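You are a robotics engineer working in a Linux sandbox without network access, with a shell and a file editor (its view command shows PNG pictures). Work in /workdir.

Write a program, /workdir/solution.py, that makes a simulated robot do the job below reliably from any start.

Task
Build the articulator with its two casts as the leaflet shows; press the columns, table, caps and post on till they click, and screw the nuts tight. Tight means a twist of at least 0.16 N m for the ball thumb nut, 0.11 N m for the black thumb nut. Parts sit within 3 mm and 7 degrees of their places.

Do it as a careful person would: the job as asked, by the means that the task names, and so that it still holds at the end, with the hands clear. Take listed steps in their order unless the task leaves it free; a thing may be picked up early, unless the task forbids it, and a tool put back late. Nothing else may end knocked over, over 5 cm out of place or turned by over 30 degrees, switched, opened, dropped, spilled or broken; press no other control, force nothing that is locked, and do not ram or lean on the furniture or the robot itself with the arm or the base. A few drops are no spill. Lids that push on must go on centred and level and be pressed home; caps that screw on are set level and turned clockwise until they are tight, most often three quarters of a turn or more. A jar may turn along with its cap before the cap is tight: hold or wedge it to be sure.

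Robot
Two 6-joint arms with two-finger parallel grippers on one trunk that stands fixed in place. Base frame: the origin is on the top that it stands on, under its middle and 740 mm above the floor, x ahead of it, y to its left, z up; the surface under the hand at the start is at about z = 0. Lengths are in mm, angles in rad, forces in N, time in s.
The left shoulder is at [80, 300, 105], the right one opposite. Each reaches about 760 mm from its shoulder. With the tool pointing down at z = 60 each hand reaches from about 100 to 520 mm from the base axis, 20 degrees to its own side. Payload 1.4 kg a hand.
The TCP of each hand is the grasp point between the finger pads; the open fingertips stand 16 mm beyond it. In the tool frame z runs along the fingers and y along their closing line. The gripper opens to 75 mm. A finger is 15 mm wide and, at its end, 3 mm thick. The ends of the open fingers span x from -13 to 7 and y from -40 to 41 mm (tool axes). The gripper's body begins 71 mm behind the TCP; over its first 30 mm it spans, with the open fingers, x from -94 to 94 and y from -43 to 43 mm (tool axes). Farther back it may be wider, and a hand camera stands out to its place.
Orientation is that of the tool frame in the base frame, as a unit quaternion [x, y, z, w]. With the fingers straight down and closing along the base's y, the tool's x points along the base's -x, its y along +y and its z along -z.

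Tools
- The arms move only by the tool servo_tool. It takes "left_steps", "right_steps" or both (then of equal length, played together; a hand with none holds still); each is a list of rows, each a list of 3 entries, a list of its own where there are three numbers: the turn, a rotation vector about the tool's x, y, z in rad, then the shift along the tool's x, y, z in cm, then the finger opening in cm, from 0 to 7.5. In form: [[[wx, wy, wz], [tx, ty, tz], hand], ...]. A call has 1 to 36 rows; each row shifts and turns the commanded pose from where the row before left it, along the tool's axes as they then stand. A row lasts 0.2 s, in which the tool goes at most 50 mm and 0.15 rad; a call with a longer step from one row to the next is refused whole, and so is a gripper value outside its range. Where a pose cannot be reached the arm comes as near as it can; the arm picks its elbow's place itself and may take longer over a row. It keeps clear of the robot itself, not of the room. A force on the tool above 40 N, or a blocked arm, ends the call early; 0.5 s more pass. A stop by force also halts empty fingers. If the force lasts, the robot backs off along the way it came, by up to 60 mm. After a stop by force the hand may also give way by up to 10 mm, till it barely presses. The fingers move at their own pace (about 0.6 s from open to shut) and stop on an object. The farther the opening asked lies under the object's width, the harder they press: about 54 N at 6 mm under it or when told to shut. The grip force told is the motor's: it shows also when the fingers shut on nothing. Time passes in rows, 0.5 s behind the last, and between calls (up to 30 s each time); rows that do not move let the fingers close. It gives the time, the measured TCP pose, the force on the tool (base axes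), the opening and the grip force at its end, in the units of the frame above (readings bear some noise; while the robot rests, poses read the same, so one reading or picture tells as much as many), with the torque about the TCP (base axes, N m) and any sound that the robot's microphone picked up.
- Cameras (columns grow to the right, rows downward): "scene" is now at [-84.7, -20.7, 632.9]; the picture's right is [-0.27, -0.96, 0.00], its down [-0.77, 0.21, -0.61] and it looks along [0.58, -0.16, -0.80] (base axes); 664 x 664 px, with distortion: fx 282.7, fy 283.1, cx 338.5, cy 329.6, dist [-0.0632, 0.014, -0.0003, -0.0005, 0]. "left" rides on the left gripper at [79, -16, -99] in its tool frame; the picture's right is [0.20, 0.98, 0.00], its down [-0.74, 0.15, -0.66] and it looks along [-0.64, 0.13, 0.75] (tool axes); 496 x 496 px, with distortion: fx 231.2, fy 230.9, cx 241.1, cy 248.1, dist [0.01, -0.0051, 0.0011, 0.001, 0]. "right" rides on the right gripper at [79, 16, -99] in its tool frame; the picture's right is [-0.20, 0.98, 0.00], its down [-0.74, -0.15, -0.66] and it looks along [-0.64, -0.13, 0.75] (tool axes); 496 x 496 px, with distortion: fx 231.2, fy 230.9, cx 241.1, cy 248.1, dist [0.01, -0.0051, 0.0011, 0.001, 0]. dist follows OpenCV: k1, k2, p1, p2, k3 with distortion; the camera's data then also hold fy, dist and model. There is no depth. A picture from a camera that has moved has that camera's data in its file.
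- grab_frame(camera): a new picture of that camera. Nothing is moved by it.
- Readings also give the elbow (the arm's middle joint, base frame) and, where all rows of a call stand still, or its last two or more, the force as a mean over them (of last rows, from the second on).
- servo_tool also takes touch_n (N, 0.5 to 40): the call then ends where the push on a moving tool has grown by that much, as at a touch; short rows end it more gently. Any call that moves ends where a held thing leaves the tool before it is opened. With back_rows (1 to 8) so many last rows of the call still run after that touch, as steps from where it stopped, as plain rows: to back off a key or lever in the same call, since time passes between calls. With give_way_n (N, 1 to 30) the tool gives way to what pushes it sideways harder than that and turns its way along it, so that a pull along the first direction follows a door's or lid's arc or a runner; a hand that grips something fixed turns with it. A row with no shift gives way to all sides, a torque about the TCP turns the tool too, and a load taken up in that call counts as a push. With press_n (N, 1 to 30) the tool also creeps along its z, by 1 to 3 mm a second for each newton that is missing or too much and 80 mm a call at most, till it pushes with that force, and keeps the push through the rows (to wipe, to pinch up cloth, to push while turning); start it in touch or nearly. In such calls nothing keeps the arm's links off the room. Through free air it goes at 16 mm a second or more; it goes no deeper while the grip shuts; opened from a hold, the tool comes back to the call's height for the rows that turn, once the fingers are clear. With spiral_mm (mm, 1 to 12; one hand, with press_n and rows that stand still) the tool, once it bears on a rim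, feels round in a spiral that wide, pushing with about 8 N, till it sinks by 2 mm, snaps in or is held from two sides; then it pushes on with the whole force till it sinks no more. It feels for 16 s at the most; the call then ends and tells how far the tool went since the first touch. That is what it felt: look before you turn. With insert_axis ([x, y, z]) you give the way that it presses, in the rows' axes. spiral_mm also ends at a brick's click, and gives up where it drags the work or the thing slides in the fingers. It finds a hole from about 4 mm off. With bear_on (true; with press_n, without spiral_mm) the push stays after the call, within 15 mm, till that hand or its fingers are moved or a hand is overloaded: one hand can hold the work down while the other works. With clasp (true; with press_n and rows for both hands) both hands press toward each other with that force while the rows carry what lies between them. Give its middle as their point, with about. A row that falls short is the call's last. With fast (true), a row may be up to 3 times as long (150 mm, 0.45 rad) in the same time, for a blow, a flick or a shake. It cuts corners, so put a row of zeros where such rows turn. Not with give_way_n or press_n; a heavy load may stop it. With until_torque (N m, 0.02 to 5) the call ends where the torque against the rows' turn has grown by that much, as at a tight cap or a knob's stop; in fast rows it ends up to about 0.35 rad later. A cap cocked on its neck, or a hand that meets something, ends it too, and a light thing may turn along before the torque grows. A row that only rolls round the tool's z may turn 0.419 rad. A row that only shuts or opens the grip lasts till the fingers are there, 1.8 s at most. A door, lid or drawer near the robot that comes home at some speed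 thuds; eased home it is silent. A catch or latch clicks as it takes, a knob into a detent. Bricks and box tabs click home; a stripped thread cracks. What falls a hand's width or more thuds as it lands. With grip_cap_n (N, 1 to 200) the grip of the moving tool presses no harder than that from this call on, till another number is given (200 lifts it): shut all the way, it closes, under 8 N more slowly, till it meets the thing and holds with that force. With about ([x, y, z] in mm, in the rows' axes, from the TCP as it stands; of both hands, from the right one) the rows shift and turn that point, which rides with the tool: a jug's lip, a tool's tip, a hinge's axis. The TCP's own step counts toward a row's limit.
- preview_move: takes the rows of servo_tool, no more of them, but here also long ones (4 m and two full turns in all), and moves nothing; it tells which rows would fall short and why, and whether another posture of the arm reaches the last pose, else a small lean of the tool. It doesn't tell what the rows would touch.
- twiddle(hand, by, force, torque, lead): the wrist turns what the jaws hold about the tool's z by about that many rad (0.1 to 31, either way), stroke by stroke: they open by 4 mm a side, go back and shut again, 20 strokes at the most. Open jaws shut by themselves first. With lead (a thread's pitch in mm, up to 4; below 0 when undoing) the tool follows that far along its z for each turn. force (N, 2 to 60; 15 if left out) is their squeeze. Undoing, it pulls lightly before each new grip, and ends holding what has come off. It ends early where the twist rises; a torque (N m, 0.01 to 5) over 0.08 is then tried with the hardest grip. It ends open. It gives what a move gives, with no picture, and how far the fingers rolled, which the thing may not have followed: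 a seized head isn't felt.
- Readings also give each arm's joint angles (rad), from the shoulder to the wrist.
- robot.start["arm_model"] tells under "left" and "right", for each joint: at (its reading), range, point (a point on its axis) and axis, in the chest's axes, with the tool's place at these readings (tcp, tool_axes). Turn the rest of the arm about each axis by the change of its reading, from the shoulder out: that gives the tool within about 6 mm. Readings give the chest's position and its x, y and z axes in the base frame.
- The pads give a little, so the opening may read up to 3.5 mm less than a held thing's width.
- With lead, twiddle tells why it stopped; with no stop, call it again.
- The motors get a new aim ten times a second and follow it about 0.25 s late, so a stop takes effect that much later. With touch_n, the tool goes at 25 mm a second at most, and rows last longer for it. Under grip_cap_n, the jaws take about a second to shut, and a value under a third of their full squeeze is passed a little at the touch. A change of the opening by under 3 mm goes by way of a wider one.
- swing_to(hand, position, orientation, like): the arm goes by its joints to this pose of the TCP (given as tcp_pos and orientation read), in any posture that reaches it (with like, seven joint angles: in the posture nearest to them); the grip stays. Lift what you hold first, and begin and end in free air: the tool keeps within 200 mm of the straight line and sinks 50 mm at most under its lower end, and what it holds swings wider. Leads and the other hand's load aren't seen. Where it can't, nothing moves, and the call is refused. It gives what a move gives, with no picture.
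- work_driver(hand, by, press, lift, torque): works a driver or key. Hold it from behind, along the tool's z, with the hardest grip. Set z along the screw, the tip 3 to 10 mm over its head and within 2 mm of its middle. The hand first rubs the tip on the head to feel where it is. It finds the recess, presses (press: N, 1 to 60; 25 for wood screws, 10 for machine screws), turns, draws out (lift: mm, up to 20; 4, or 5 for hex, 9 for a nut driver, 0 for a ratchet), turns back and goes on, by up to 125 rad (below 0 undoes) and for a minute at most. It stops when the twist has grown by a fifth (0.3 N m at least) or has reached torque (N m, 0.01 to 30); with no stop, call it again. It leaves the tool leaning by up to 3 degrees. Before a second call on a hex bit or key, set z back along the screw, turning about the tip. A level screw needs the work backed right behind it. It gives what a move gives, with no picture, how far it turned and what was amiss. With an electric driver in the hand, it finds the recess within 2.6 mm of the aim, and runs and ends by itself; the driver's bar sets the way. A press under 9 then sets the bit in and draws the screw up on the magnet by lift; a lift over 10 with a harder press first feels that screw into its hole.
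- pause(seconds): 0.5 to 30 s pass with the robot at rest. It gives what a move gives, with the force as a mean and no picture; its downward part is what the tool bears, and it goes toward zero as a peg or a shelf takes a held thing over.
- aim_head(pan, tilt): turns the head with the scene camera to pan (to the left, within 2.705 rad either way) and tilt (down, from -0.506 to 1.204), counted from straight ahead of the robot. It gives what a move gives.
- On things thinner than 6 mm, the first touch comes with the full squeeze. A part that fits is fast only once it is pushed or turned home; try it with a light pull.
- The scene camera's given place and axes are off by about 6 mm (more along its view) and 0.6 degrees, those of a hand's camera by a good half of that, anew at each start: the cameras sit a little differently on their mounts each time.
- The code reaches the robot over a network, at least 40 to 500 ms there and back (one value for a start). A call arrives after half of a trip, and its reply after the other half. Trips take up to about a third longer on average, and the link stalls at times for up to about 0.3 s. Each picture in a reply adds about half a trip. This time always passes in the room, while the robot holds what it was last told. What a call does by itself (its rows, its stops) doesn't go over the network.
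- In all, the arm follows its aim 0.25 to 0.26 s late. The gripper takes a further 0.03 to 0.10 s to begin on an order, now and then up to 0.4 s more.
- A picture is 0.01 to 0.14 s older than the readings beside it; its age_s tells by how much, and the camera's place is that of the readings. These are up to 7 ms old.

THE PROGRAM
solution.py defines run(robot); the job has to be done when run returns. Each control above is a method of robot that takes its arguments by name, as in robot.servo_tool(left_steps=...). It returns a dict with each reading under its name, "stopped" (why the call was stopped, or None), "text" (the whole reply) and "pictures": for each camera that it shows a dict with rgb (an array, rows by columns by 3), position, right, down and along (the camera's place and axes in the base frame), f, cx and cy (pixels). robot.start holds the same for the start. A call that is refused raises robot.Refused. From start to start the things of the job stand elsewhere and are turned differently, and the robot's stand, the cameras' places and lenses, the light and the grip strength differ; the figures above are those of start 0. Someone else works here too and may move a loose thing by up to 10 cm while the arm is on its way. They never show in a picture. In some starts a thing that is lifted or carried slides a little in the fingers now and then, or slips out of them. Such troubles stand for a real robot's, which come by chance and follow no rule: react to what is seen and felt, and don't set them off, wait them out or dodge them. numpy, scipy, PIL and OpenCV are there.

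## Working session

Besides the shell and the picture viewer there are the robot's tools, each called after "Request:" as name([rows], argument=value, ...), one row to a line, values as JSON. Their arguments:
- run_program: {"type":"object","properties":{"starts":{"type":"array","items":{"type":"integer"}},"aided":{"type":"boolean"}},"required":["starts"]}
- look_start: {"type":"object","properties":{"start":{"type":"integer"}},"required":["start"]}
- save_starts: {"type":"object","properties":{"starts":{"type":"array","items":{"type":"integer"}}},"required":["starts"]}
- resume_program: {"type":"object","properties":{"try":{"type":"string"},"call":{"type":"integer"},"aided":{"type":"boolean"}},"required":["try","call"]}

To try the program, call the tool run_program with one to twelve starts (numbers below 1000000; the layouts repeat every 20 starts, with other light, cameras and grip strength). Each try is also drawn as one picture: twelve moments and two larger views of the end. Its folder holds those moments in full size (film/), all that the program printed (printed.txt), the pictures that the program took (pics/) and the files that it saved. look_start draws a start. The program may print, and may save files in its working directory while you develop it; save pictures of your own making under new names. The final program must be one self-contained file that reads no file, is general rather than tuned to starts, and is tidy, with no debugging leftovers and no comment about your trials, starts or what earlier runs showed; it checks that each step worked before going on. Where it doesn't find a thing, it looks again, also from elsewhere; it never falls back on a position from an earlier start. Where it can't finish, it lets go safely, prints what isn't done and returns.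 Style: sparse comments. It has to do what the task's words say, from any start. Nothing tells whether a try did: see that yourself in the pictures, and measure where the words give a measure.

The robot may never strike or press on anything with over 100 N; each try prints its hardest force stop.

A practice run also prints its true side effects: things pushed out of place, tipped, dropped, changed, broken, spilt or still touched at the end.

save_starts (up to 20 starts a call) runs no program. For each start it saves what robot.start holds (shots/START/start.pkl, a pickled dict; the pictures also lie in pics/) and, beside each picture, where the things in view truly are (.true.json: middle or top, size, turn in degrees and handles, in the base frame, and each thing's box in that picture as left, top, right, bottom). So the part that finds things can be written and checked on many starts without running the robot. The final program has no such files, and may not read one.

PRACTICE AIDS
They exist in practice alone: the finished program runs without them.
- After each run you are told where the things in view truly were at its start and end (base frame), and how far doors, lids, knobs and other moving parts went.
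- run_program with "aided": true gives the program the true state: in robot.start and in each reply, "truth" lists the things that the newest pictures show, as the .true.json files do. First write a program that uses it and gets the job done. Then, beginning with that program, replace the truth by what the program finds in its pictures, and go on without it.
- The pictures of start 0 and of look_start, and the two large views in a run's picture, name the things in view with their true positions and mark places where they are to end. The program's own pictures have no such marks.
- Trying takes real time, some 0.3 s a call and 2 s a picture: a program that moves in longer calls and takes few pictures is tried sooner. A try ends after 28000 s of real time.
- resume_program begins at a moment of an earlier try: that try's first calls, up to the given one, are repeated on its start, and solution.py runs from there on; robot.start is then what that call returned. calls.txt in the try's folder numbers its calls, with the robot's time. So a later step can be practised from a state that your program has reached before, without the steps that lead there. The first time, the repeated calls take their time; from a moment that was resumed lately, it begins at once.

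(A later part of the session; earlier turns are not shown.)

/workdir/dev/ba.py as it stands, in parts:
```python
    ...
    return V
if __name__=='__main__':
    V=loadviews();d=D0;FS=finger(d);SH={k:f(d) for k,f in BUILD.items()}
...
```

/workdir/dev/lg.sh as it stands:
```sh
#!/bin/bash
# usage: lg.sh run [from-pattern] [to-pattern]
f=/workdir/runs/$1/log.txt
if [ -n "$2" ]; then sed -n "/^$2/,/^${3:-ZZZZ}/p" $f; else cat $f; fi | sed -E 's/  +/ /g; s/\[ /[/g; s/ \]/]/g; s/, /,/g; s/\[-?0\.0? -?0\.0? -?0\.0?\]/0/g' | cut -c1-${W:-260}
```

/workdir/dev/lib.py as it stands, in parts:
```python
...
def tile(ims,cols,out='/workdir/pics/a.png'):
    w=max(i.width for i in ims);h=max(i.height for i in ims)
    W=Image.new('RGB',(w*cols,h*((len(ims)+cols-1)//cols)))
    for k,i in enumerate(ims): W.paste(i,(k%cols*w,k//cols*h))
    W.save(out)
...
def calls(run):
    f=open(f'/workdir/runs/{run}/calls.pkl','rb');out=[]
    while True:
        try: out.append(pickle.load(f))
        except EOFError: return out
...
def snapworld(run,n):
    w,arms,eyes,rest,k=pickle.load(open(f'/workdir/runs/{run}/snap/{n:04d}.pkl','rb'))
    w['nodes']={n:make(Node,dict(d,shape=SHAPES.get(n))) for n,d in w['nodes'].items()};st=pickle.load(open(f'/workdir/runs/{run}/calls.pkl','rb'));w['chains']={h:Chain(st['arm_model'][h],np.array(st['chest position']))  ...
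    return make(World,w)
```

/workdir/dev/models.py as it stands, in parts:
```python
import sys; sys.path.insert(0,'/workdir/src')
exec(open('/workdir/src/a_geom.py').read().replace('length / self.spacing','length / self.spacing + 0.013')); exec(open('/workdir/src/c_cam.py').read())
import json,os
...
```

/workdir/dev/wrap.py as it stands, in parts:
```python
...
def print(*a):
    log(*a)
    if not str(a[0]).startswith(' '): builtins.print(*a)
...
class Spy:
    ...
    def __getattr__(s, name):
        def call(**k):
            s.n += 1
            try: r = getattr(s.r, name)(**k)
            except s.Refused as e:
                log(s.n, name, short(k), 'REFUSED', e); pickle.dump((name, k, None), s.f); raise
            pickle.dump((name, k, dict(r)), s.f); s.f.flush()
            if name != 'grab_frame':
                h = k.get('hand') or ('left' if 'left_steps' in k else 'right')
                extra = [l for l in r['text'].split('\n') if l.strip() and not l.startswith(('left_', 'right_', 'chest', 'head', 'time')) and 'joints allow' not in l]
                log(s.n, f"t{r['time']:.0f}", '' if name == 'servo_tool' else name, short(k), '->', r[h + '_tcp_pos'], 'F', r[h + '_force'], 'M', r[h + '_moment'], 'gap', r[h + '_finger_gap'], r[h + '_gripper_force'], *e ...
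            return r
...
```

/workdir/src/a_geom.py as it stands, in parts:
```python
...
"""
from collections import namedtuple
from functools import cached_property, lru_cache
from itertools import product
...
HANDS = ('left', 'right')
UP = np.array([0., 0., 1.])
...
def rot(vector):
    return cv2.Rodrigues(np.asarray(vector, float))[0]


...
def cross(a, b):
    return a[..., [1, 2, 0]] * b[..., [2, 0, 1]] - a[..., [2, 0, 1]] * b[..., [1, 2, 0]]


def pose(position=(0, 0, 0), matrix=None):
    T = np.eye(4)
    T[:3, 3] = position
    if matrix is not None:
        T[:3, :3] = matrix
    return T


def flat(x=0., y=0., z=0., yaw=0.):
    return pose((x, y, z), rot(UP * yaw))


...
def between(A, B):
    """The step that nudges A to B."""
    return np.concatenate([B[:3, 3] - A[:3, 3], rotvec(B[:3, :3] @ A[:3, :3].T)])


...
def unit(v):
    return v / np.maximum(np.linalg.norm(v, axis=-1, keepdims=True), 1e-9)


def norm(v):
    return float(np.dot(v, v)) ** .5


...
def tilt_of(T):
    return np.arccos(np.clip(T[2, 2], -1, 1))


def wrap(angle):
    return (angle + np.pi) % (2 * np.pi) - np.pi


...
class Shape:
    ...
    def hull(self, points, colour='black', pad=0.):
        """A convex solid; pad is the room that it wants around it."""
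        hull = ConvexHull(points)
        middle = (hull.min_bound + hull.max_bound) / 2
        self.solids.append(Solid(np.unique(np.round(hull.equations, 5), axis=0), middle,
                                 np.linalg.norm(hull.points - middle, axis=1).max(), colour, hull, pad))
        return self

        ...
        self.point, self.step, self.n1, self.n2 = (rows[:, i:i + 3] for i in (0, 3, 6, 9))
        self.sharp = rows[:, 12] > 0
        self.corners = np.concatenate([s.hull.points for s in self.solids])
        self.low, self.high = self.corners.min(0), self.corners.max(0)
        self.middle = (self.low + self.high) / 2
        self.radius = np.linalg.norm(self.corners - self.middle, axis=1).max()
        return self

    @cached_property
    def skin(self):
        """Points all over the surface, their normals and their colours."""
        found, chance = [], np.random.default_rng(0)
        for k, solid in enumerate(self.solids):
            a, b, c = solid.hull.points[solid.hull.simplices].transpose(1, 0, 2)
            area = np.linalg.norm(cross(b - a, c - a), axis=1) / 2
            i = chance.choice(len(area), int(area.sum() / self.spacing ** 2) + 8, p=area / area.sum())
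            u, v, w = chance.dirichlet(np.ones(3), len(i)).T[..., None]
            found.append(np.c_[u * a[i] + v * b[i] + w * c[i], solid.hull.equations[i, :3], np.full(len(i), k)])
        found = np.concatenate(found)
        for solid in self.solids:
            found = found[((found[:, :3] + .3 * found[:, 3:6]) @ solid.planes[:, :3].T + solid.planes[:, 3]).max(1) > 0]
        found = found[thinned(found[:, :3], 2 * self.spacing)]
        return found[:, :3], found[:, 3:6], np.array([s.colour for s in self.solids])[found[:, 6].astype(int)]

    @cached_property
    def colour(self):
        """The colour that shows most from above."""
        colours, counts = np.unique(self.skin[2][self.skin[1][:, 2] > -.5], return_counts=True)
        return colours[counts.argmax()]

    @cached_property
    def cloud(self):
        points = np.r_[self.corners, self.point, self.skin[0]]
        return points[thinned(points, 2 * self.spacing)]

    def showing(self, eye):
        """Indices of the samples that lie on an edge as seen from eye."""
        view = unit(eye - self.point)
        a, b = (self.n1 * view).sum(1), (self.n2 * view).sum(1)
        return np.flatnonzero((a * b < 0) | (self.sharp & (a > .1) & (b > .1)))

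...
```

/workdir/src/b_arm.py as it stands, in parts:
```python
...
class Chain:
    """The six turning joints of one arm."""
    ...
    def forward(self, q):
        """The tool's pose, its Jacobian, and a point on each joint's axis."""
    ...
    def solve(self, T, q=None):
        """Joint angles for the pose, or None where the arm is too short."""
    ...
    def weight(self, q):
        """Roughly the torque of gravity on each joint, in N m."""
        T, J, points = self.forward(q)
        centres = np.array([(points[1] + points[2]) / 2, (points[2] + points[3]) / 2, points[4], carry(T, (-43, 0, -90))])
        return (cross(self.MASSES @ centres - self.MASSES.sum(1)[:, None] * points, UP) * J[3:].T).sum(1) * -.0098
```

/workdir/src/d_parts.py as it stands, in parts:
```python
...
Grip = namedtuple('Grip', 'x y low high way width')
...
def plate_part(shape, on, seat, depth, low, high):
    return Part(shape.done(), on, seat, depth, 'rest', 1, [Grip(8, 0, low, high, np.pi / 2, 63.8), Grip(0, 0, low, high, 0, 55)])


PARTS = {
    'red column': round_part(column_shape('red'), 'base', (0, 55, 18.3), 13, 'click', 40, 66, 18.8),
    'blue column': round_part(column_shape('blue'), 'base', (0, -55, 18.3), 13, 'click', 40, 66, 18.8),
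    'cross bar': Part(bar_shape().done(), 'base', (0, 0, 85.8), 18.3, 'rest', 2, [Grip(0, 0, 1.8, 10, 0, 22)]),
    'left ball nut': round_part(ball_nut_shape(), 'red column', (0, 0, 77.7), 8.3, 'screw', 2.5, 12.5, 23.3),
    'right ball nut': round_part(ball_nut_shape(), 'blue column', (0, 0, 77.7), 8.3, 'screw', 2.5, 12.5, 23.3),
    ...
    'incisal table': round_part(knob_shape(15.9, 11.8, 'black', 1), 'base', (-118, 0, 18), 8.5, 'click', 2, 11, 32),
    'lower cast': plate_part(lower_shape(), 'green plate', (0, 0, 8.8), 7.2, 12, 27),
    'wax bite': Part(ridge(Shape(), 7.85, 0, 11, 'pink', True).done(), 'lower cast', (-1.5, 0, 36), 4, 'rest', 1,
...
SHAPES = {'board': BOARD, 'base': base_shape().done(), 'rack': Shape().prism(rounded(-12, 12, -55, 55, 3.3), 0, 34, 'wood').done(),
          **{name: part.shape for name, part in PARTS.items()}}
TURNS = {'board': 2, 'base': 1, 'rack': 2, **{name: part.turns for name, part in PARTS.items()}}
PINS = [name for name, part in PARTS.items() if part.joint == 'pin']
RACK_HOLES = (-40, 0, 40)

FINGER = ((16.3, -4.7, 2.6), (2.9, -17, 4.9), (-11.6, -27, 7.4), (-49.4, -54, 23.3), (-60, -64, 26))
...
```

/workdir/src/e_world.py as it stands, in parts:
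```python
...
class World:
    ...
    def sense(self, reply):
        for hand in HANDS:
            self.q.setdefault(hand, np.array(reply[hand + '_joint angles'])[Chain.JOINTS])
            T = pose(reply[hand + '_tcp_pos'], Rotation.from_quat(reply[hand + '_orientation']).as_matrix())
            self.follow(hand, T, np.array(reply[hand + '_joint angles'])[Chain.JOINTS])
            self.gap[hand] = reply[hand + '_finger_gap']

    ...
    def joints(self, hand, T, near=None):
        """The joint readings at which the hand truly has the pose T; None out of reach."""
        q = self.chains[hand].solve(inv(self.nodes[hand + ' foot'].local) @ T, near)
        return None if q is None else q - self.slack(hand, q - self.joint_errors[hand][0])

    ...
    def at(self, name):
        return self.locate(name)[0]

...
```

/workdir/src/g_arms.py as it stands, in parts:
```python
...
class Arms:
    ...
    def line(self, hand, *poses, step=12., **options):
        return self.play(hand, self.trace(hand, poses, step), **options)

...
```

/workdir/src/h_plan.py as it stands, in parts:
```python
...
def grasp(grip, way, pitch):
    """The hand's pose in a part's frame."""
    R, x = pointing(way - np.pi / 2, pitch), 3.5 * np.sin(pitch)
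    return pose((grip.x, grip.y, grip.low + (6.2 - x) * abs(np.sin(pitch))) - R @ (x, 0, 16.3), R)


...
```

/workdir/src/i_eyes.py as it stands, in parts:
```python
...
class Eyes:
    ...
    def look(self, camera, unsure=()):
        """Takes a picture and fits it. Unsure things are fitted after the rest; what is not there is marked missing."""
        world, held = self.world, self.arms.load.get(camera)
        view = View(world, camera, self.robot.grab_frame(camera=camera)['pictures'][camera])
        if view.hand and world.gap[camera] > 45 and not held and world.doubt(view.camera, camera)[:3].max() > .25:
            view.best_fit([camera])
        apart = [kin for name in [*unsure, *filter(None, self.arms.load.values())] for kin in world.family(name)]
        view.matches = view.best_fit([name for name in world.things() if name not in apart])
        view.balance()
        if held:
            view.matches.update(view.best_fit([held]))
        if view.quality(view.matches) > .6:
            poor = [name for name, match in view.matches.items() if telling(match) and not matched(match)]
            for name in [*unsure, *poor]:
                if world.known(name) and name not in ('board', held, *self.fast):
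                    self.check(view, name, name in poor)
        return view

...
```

View /workdir/pics/a.png

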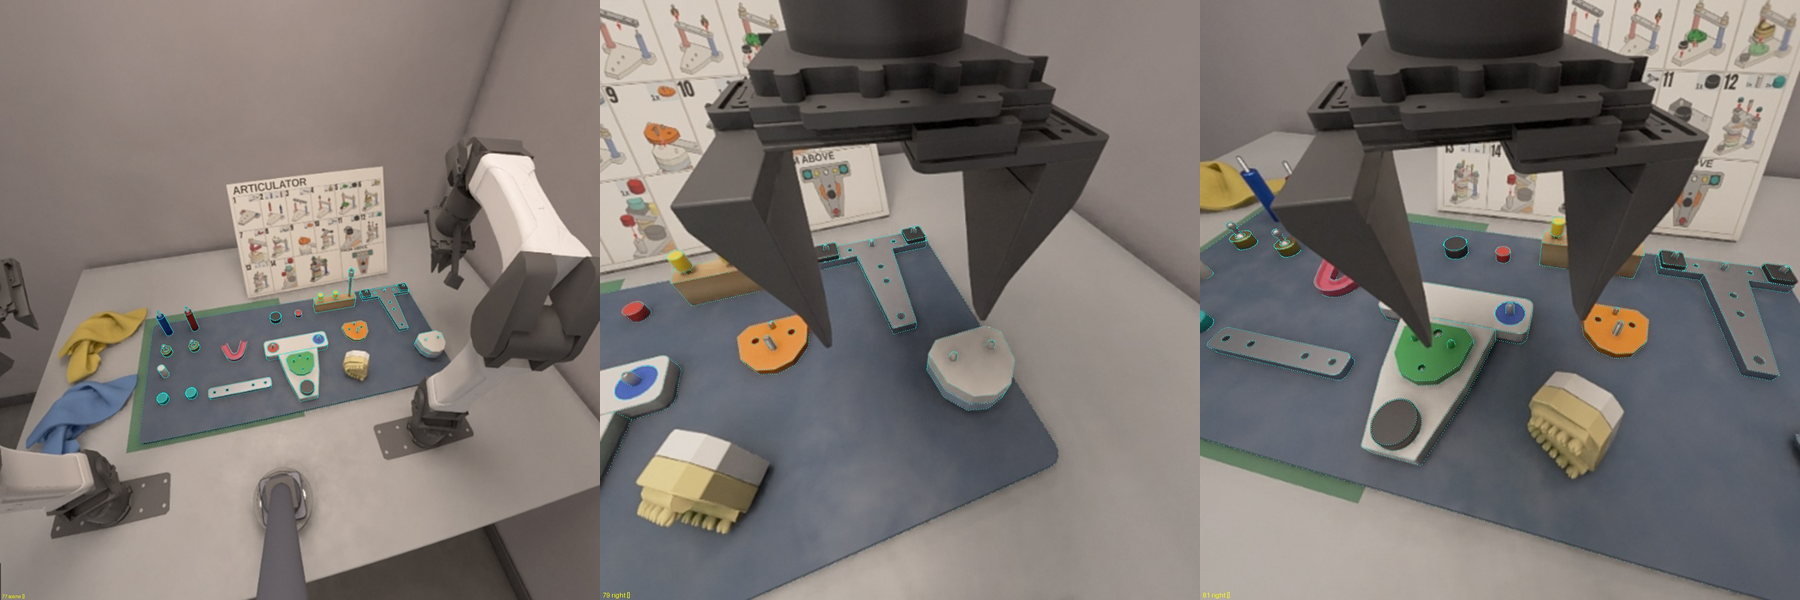

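```bash
cd /workdir/dev; cat > fr.py <<'E'
from lib import *
import matplotlib;matplotlib.use('Agg');import matplotlib.pyplot as P
def series(run,h):
    C=calls(run);st=C[0];ch=Chain(st['arm_model'][h],np.array(st['chest position']))
    def rd(r):
        T=pose(r[h+'_tcp_pos'],Rotation.from_quat(r[h+'_orientation']).as_matrix());q0=np.array(r[h+'_joint angles'])[Chain.JOINTS];q=ch.solve(T,q0)
        J=ch.forward(q)[1];tau=J.T@np.r_[np.array(r[h+'_force'])/1000,r[h+'_moment']]
        return T,q,tau
    T,q,tau=rd(st);cmd=T;out=[];c=q
    for name,k,r in C[1:]:
        if r is None or name=='grab_frame' : continue
        if name!='servo_tool': break
        if h+'_steps' not in k: continue
        last=c
        for w,t,g in k[h+'_steps']:
            last=c if norm(w)+norm(t)>0 else last;cmd=cmd@pose(np.array(t)*10,rot(w));c2=ch.solve(cmd,c);c=c if c2 is None else c2
        T2,q2,tau2=rd(r)
        if r['stopped'] or 'out of reach' in r['text']: break
        out.append((c-q2,tau2,c-last,q2-q,ch.weight(q2)));q=q2
    return np.array(out)
if __name__=='__main__':
    f,ax=P.subplots(3,6,figsize=(19,8.5))
    for i,(run,h) in enumerate([('013_start0','left'),('013_start1','left'),('013_start2','left')]):
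        D=series(run,h);print(len(D))
        for j in range(6):
            ax[i,j].scatter(D[:,1,j],1000*D[:,0,j],c=np.sign(D[:,2,j])*np.minimum(abs(D[:,2,j])/.01,1),cmap='coolwarm',s=14,vmin=-1,vmax=1,edgecolors='k',linewidths=.3);ax[i,j].grid()
    P.tight_layout();P.savefig('/workdir/pics/a.png',dpi=85)
E
python3 fr.py
```

```text
Traceback (most recent call last):
  File "/workdir/dev/fr.py", line 2, in <module>
    import matplotlib;matplotlib.use('Agg');import matplotlib.pyplot as P
    ^^^^^^^^^^^^^^^^^
ModuleNotFoundError: No module named 'matplotlib'
```

```bash
cd /workdir/dev; cat >> lib.py <<'E'
def scatter(x,y,c=None,title='',W=310,H=260):
    im=Image.new('RGB',(W,H),'white');d=ImageDraw.Draw(im);x=np.asarray(x);y=np.asarray(y)
    x0,x1,y0,y1=min(x.min(),0),max(x.max(),0),min(y.min(),0),max(y.max(),0)
    X=lambda v:12+(v-x0)/(x1-x0+1e-9)*(W-24);Y=lambda v:H-22-(v-y0)/(y1-y0+1e-9)*(H-44)
    d.line([X(0),0,X(0),H],fill='grey');d.line([0,Y(0),W,Y(0)],fill='grey');d.rectangle([0,0,W-1,H-1],outline='black')
    for k in range(len(x)):
        v=0 if c is None else float(np.clip(c[k],-1,1));d.ellipse([X(x[k])-2.5,Y(y[k])-2.5,X(x[k])+2.5,Y(y[k])+2.5],fill=(int(255*max(v,0)),int(160*(1-abs(v))),int(255*max(-v,0))))
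    d.text((4,2),f'{title} y {y0:.2f}..{y1:.2f}',fill='black');d.text((4,H-12),f'x {x0:.2f}..{x1:.2f}',fill='black');return im
E
python3 - <<'E'
s=open('fr.py').read()
s=s.replace("import matplotlib;matplotlib.use('Agg');import matplotlib.pyplot as P\n","")
s=s[:s.index("if __name__")]+"""if __name__=='__main__':
    ims=[]
    for i,(run,h) in enumerate([('013_start0','left'),('013_start1','left'),('013_start2','left')]):
        D=series(run,h);print(len(D))
        ims+=[scatter(D[:,1,j],1000*D[:,0,j],D[:,2,j]/.01,f'j{j} gap mrad vs tau') for j in range(6)]
    tile(ims,6)
"""
open('fr.py','w').write(s)
E
python3 fr.py
```

```text
13
41
41
```

View /workdir/pics/a.png

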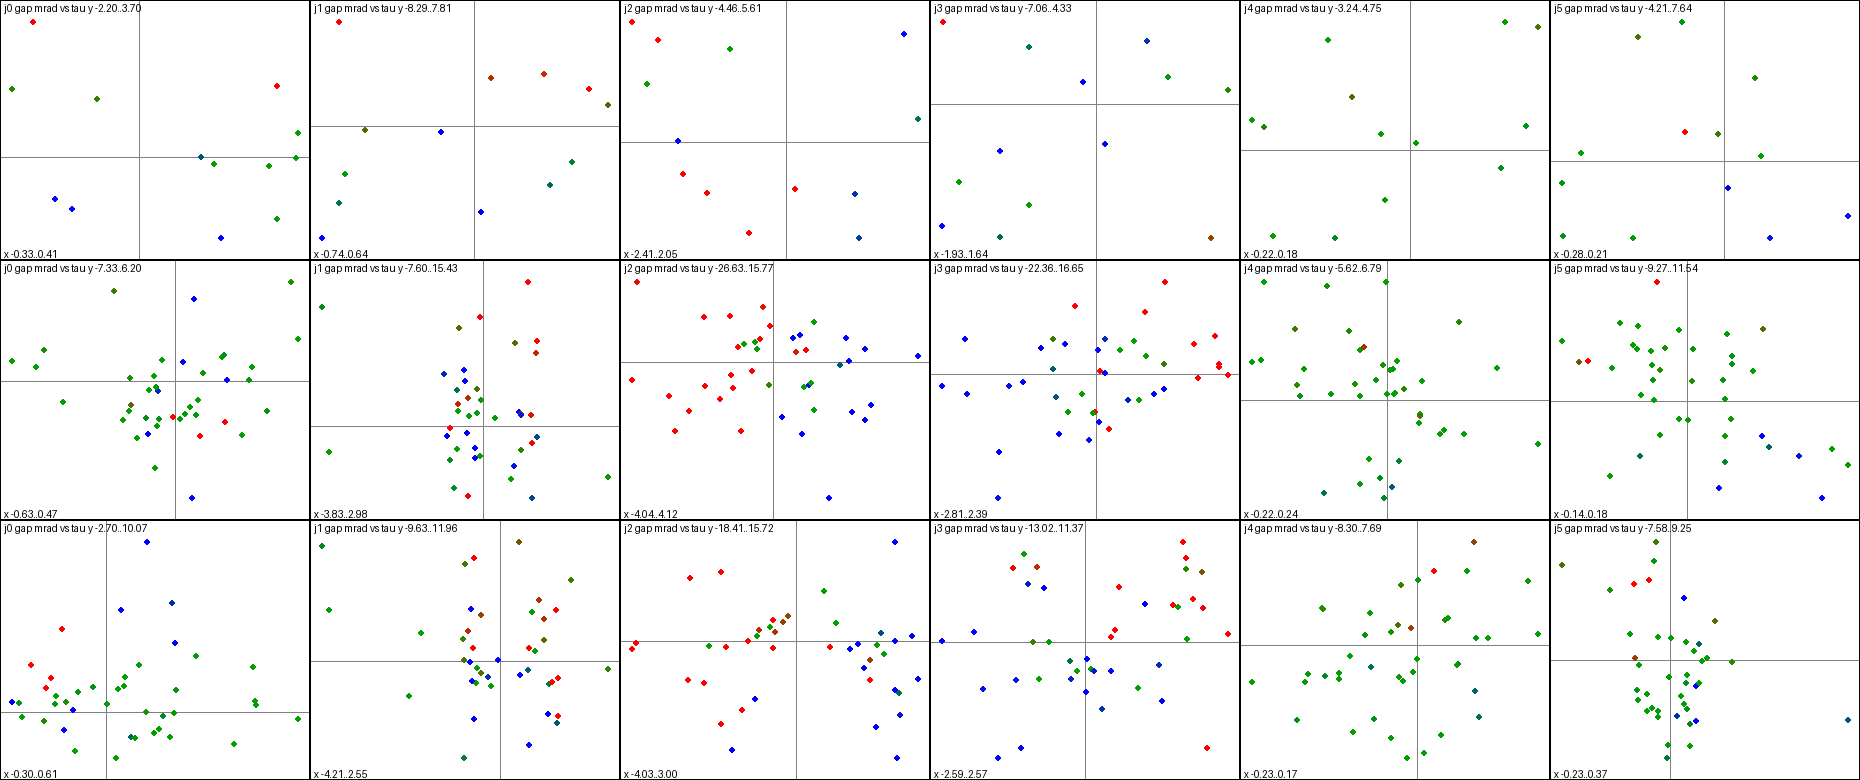

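```bash
cd /workdir/dev; cat > fr2.py <<'E'
from lib import *
rows=[]
for run in ['013_start0','013_start1','013_start2','013_start5','013_start6','013_start8','010_start0','010_start3']:
  C=calls(run);st=C[0]
  for h in HANDS:
    ch=Chain(st['arm_model'][h],np.array(st['chest position']))
    def rd(r):
        T=pose(r[h+'_tcp_pos'],Rotation.from_quat(r[h+'_orientation']).as_matrix());q0=np.array(r[h+'_joint angles'])[Chain.JOINTS];q=ch.solve(T,q0)
        return T,q,ch.forward(q)[1].T@np.r_[np.array(r[h+'_force'])/1000,r[h+'_moment']]
    T,q,tau=rd(st);prev=np.zeros(6);ok=True;perr=np.zeros(6)
    for name,k,r in C[1:]:
        if r is None or name=='grab_frame' : continue
        if name!='servo_tool': break
        if h+'_steps' not in k: continue
        cmd=T
        for w,t,g in k[h+'_steps']: cmd=cmd@pose(np.array(t)*10,rot(w))
        T2,q2,tau2=rd(r);c=ch.solve(cmd,q2)
        if c is not None and not r['stopped'] and 'touch_n' not in k and 'until_torque' not in k and 3<norm(cmd[:3,3]-T[:3,3])<40 and (r[h+'_finger_gap']>5) and abs(r[h+'_force'][2])<6:
            rows.append(np.r_[c-q,q2-c,tau,tau2,between(cmd,T2)[:3],prev,perr])
        if c is not None: prev=c-q;perr=q2-c
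        T,q,tau=T2,q2,tau2
R=np.array(rows);print(len(R),'rms xyz',R[:,24:27].std(0),'mean',R[:,24:27].mean(0))
ims=[scatter(np.clip(1000*R[:,j],-40,40),1000*R[:,6+j],R[:,12+j]/abs(R[:,12+j]).mean()/1.5,f'j{j} err vs step, c=tau0') for j in range(6)]
ims+=[scatter(R[:,18+j]-R[:,12+j],1000*R[:,6+j],R[:,j]/.01,f'j{j} err vs dtau') for j in range(6)]
ims+=[scatter(1000*np.clip(R[:,33+j],-.02,.02),1000*R[:,6+j],R[:,j]/.01,f'j{j} err vs prev err') for j in range(6)]
tile(ims,6)
for j in range(6):
    A=np.c_[np.tanh(R[:,j]/.005),R[:,12+j],np.tanh(R[:,27+j]/.005),np.clip(R[:,33+j],-.02,.02),np.ones(len(R))];x=np.linalg.lstsq(A,R[:,6+j],rcond=None)[0]
    print(j,(1000*x).round(2),(1000*R[:,6+j].std()).round(2),(1000*(R[:,6+j]-A@x).std()).round(2))
E
python3 fr2.py
```

```text
183 rms xyz [0.81 0.83 1.62] mean [ 0.15  0.09 -0.98]
0 [  -1.33    0.11    0.73 -220.46   -0.08] 2.41 2.26
1 [  -2.37   -0.17    1.13 -238.07    1.23] 4.76 4.12
2 [  -3.51   -0.34    0.74 -341.79    0.74] 7.89 6.36
3 [  -5.67    0.08    1.43 -387.     -1.43] 8.47 5.71
4 [  -4.16   -0.47    0.52 -193.63    0.42] 3.33 2.45
5 [  -3.58   -1.04    1.5  -171.81   -0.13] 3.05 2.52
```

View /workdir/pics/a.png

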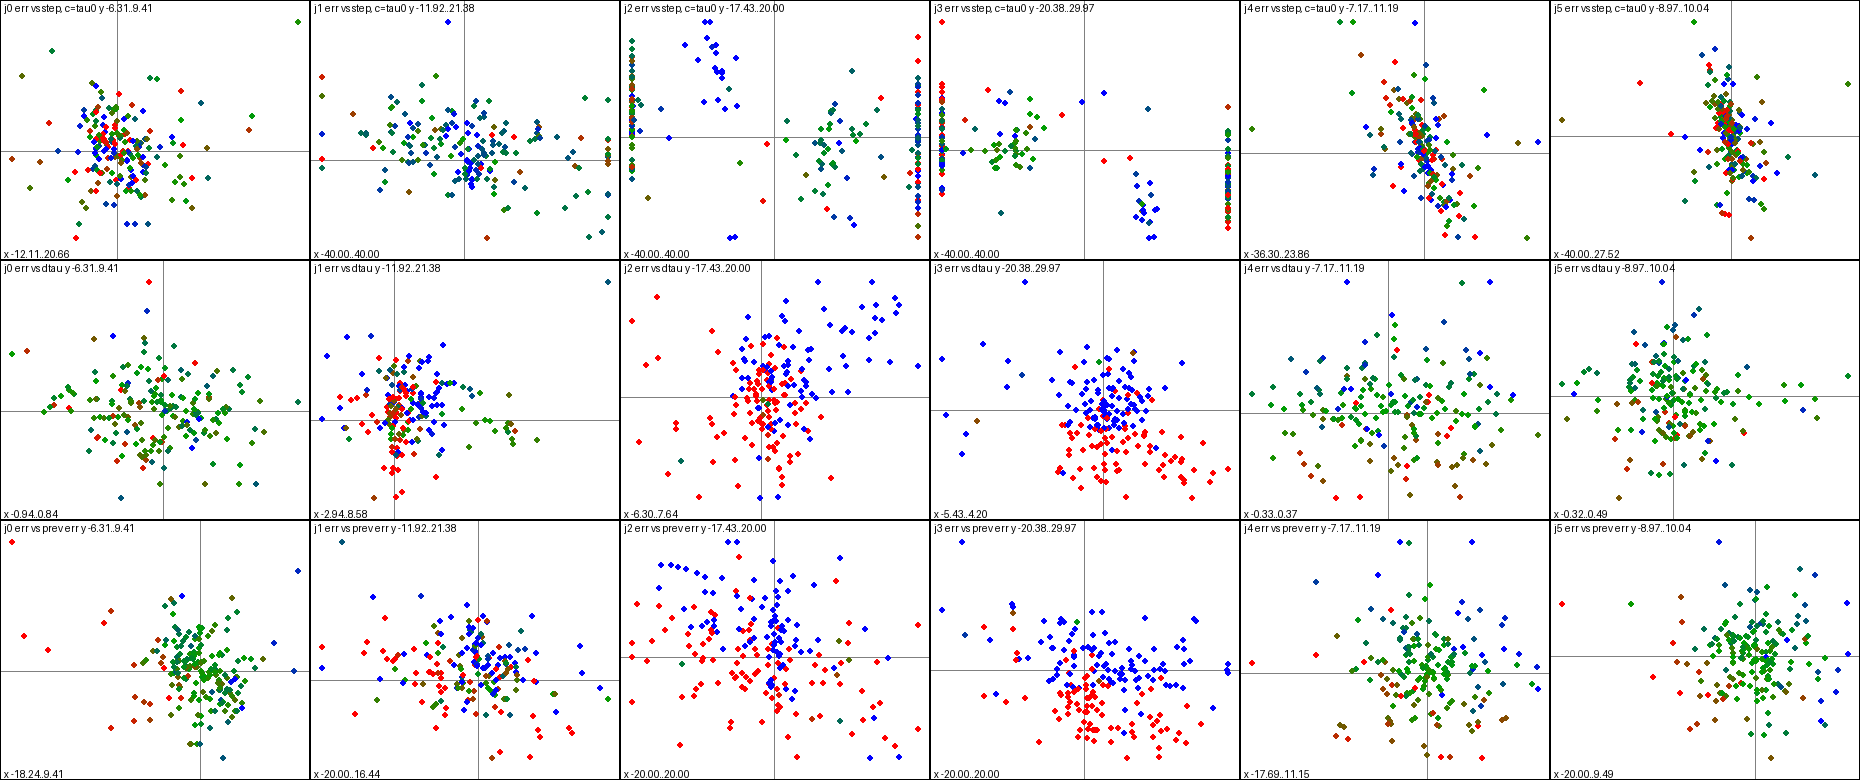

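```bash
cd /workdir; for r in 013_start0 013_start1 013_start2 010_start0 010_start3; do echo $r; W=330 dev/lg.sh $r "cross bar" " *range" | grep -E "off|lowered|seen|ends|touch_n" | tail -5 | cut -c1-170; done; cd dev; cat > t13.py <<'E'
from lib import *
for run in ['013_start0','013_start1','013_start2','013_start5','013_start6','013_start8','010_start3']:
    n=max(int(f[:4]) for f in os.listdir(f'/workdir/runs/{run}/snap'));w=snapworld(run,n);out=[]
    for h in HANDS:
      for p in [(0,55,104),(0,-55,104),(-66,0,137)]:
        T=w.at('base')@pose(p)@grasp(PARTS['left ball nut'].grips[0],np.pi/2,0)@pose((0,0,2.5))
        qs=[w.joints(h,T@flat(yaw=a)) for a in np.arange(0,6.28,.26)];qs=[q for q in qs if q is not None and abs(q[5])<2]
        r=[w.chains[h].range[3,1]-q[3] for q in qs];out.append(f'{min(r):.2f}..{max(r):.2f}' if r else '-')
    print(run,out)
print(w.chains['left'].range)
E
python3 t13.py
```

```text
013_start0
 off [0.48 0.24 -0.] [0.29 0.02 -0.] in hand [0.94 0.01 19.98] 173.1
91 t182 l=7rows [3.1 -0.5 13.] 0 g0 touch_n=14 -> [301.6,-50.9,134.4] F [5.0,-7.3,11.0] M [0.3,0.28,-0.02] gap 22.5 54.4
 lowered [-0.27 -0.23 5.8 -0. -0. 0.]
 seen [-0.05 -0.15 6.4 -0.01 -0.01 0.]
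 ends [-0.19 -0.02 84.78] [-0.13 -0.47 -29.89]
013_start1
 off [1.1 -0.96 1.76] [-0.67 -0.38 -0.] in hand [1.38 -0.02 19.77] 165.2
87 t173 l=7rows [5.6 -1.4 13.9] [0. 0.01 -0.] g0 touch_n=14 -> [307.7,-38.2,134.4] F [4.9,-4.1,10.7] M [0.07,0.34,-0.01] gap 22.6 50.2
 lowered [-0.4 -0.58 5.46 -0. -0.01 0.]
 seen [0.02 -0.24 6.37 -0.01 -0.01 0.]
 ends [0.23 -0.21 84.33] [-0.36 -0.78 -30.04]
013_start2
 off [-0.43 -0.42 1.5] [0.18 0.05 -0.] in hand [2.15 0.06 20.43] 164.9
87 t162 l=7rows [3.6 0.6 14.4] [0. -0. -0.01] g0 touch_n=14 -> [313.6,-23.2,130.4] F [2.2,-4.6,11.5] M [0.15,0.06,-0.02] gap 23.0 59.8
 lowered [-0.14 -0.31 5.6 -0.01 -0.01 0.]
 seen [0.16 -0.04 6.52 -0.01 -0.01 0.]
 ends [0.18 -0.24 84.] [-0.22 -0.65 -45.11]
010_start0
 off [-1.21 -0.22 -1.33] [0.07 0.32 0.]
78 t169 l=7rows [-1. 1.2 15.4] 0 g0 touch_n=14 -> [301.6,-48.3,133.9] F [-1.1,1.5,-0.8] M [0.17,0.15,0.01] gap 22.4 53.7 stopped in row 7 (left hand): the force on the to
 lowered [-1.14 -1.1 6.1 -0.02 0. 0.]
 seen [-0.05 -0.33 6.72 -0.02 -0. 0.]
 ends [0.15 -0.48 83.75] [-0.33 0.21 59.79]
010_start3
 off [1.46 -0.12 0.25] [0.4 0.08 -0.]
92 t201 r=7rows [0.9 0. 16.] 0 g0 touch_n=14 -> [312.5,-32.1,130.7] F [-4.4,-3.8,-3.3] M [0.03,0.05,-0.02] gap 22.5 52.1 stopped in row 6 (right hand): the force on the t
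 lowered [0.04 0.26 6.71 0.01 0. -0.]
 seen [0.17 0.01 6.88 0.01 0. -0.]
 ends [0.07 0.04 84.66] [-0.31 0.08 119.89]
013_start0 ['-0.02..0.19', '-', '-0.23..-0.01', '0.03..0.16', '0.17..0.20', '0.05..0.07']
013_start1 ['-0.14..0.12', '-', '-0.22..-0.09', '0.09..0.20', '0.21..0.24', '0.09..0.11']
013_start2 ['-0.26..0.04', '-', '-0.36..-0.16', '0.09..0.20', '0.22..0.24', '0.09..0.11']
013_start5 ['-0.08..0.13', '-', '-0.28..-0.06', '0.02..0.15', '0.16..0.20', '0.04..0.07']
013_start6 ['-0.35..-0.02', '-', '-0.40..-0.20', '0.11..0.22', '0.23..0.25', '0.10..0.12']
013_start8 ['-0.17..0.09', '-', '-0.24..-0.11', '0.04..0.16', '0.17..0.21', '0.05..0.08']
010_start3 ['-0.28..-0.01', '-', '-0.35..-0.20', '0.01..0.14', '0.15..0.19', '0.03..0.06']
[[-2.58  3.02]
 [-1.54  2.06]
 [ 0.03  3.05]
 [-1.54  1.54]
 [ 0.03  3.11]
 [-2.06  2.06]]
```

```bash
cd /workdir; cp -r src /tmp/src_013; python3 - <<'E'
def sub(f,a,b,n=1):
    s=open(f).read();assert s.count(a)>=1,(f,a);open(f,'w').write(s.replace(a,b) if n==0 else s.replace(a,b,n))
f='src/a_geom.py'
sub(f,"from collections import namedtuple\n","from collections import Counter, namedtuple\n")
sub(f,'''def wrap(angle):''','''def heading(vector):
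    return np.arctan2(vector[1], vector[0])


def wrap(angle):''')
sub(f,'''    def showing(self, eye):''','''    @cached_property
    def centre(self):
        """The centre of mass."""
        corners = np.concatenate([np.insert(s.hull.points[s.hull.simplices], 0, s.hull.points.mean(0), axis=1) for s in self.solids])
        return np.average(corners.mean(1), axis=0, weights=abs(np.linalg.det(corners[:, 1:] - corners[:, :1])))

    def settle(self, ups):
        """Where each upward direction, given in the shape's frame, points once the shape has tipped to rest."""
        arms = self.corners[ConvexHull(self.corners).vertices] - self.centre
        for step in np.r_[np.full(50, .06), np.geomspace(.06, .002, 30)]:
            foot = arms[(ups @ arms.T).argmin(1)]
            ups = unit(ups + step * unit(foot - (foot * ups).sum(1, keepdims=True) * ups))
        return ups

    def lying(self, matrix):
        """The pose with these axes in which the shape touches z = 0 with its middle over the origin."""
        return pose(-(matrix @ self.middle) * (1, 1, 0) - (self.corners @ matrix[2]).min() * UP, matrix)

    def showing(self, eye):''')

f='src/d_parts.py'
sub(f,"""[Grip(8, 0, low, high, np.pi / 2, 63.8), Grip(0, 0, low, high, 0, 55)])""",
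"""[
        Grip(8, 0, low, high, np.pi / 2, 63.8), Grip(0, 0, low, high, 0, 55),
        Grip(2, 3.7, low, high, .84, 61.2), Grip(2, -3.7, low, high, -.84, 61.2)])""")
sub(f,"""RACK_HOLES = (-40, 0, 40)
""",'''PLAIN = ['incisal table', 'black nut', 'post', 'left teal cap', 'right teal cap', 'red cap']
RACK_HOLES = (-40, 0, 40)
THREAD = 6.6
TIGHT = {'left ball nut': .16, 'right ball nut': .16, 'black nut': .11}
COVERS = {'left ball nut': 'cross bar', 'lower cast': 'green plate', 'wax bite': 'lower cast', 'upper cast': 'wax bite',
          'orange plate': 'upper cast', 'upper frame': 'orange plate', 'black nut': 'upper frame', 'red cap': 'incisal pin'}


@lru_cache(None)
def rests(name):
    """The poses in which a thing can lie on level ground, upright first."""
    ups, found = SHAPES[name].settle(unit(np.random.default_rng(0).normal(size=(300, 3)))), []
    if TURNS[name] == 0:
        ups = np.c_[np.hypot(ups[:, 0], ups[:, 1]), 0 * ups[:, 0], ups[:, 2]]
    for up in ups[np.argsort(-ups[:, 2])]:
        if (ups @ up > .995).sum() > 2 and all(up @ other < .99 for other in found):
            found.append(up)
    return [SHAPES[name].lying(rot(unit(cross(up, UP) + (0, 1e-6, 0)) * np.arccos(np.clip(up[2], -1, 1)) * (up[2] < .999))) for up in found]

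''')
sub(f,"'green plate', (0, 0, 8.8), 7.2, 12, 27)","'green plate', (0, 0, 8.8), 7.2, 17, 27)")
E
cd dev; python3 - <<'E'
from lib import *
for n in PARTS:
    t=time.time();r=rests(n);print(n,SHAPES[n].centre.round(1),[(round(np.degrees(tilt_of(T))),round(np.degrees(heading(T[2])))) for T in r],round(time.time()-t,2))
E
```

```text
red column [-0.  -0.  34.5] [(0, 0), (90, 0)] 0.03
blue column [-0.  -0.  34.5] [(0, 0), (90, 0)] 0.03
cross bar [-0.  0.  5.] [(0, 0), (10, 179), (10, -1), (21, 0), (23, -180), (32, 0), (33, 180), (40, 0), (42, 180), (49, 0), (54, -180), (63, -180), (65, 0), (74, -180), (82, -180), (86, 0), (94, 0), (94, 180), (103, 0), (112, 0), (118, 180), (122, 0), (131, -180), (139, -180), (143, 0), (150, 180), (161, 180), (170, -180), (173, 0)] 0.04
left ball nut [-0.   0.   8.6] [(0, 0), (90, 0), (113, 0)] 0.03
right ball nut [-0.   0.   8.6] [(0, 0), (90, 0), (113, 0)] 0.03
green plate [3.1 0.  4.5] [(0, 0), (90, 81), (90, -50), (90, 50), (90, 180), (90, -81), (168, 0), (172, -179)] 0.03
incisal table [-0.  -0.   5.9] [(0, 0), (90, 0), (180, 0)] 0.03
lower cast [ 2.6 -0.  16.2] [(0, 0), (90, 81), (90, -81), (90, 15), (90, -15), (90, 50), (90, -50), (90, 180), (90, 136), (115, 15), (115, -15), (116, 50), (125, -70), (125, 70), (180, -47)] 0.03
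wax bite [-0.4  0.   5.5] [(0, 0), (90, 70), (90, -34), (90, -70), (90, 16), (90, -180), (90, 34), (180, 58)] 0.03
upper cast [ 2.6  0.  23.7] [(0, 0), (55, -70), (64, -50), (64, 50), (65, 15), (65, -15), (90, -81), (90, 81), (90, -50), (90, 50), (90, 180), (90, -15), (90, 15), (157, 180), (168, 0)] 0.03
orange plate [3.  0.  4.6] [(0, 0), (90, -81), (90, 81), (90, 50), (90, -180), (90, -50), (140, -51), (141, 55), (144, -70), (146, 81), (147, -85), (151, 95), (153, -103), (154, -141), (154, 150)] 0.03
upper frame [-31.1  -0.    5.9] [(0, 0), (76, -180), (90, -64), (90, -180), (90, 65), (100, 64), (108, 64), (173, 17)] 0.03
black nut [-0.   0.   6.8] [(0, 0), (90, 0), (180, 0)] 0.03
post [-0.  -0.  16.4] [(0, 0), (90, 0), (180, 0)] 0.03
left teal cap [-0.   0.   5.9] [(0, 0), (90, 0), (180, 0)] 0.03
right teal cap [-0.   0.   5.9] [(0, 0), (90, 0), (180, 0)] 0.03
incisal pin [-0.   0.  76.3] [(88, 0)] 0.03
left lock pin [-0.  -0.  42.7] [(90, 0), (180, 0)] 0.03
right lock pin [-0.  -0.  42.7] [(90, 0), (180, 0)] 0.03
red cap [-0.   0.   5.9] [(0, 0), (90, 0), (180, 0)] 0.03
```

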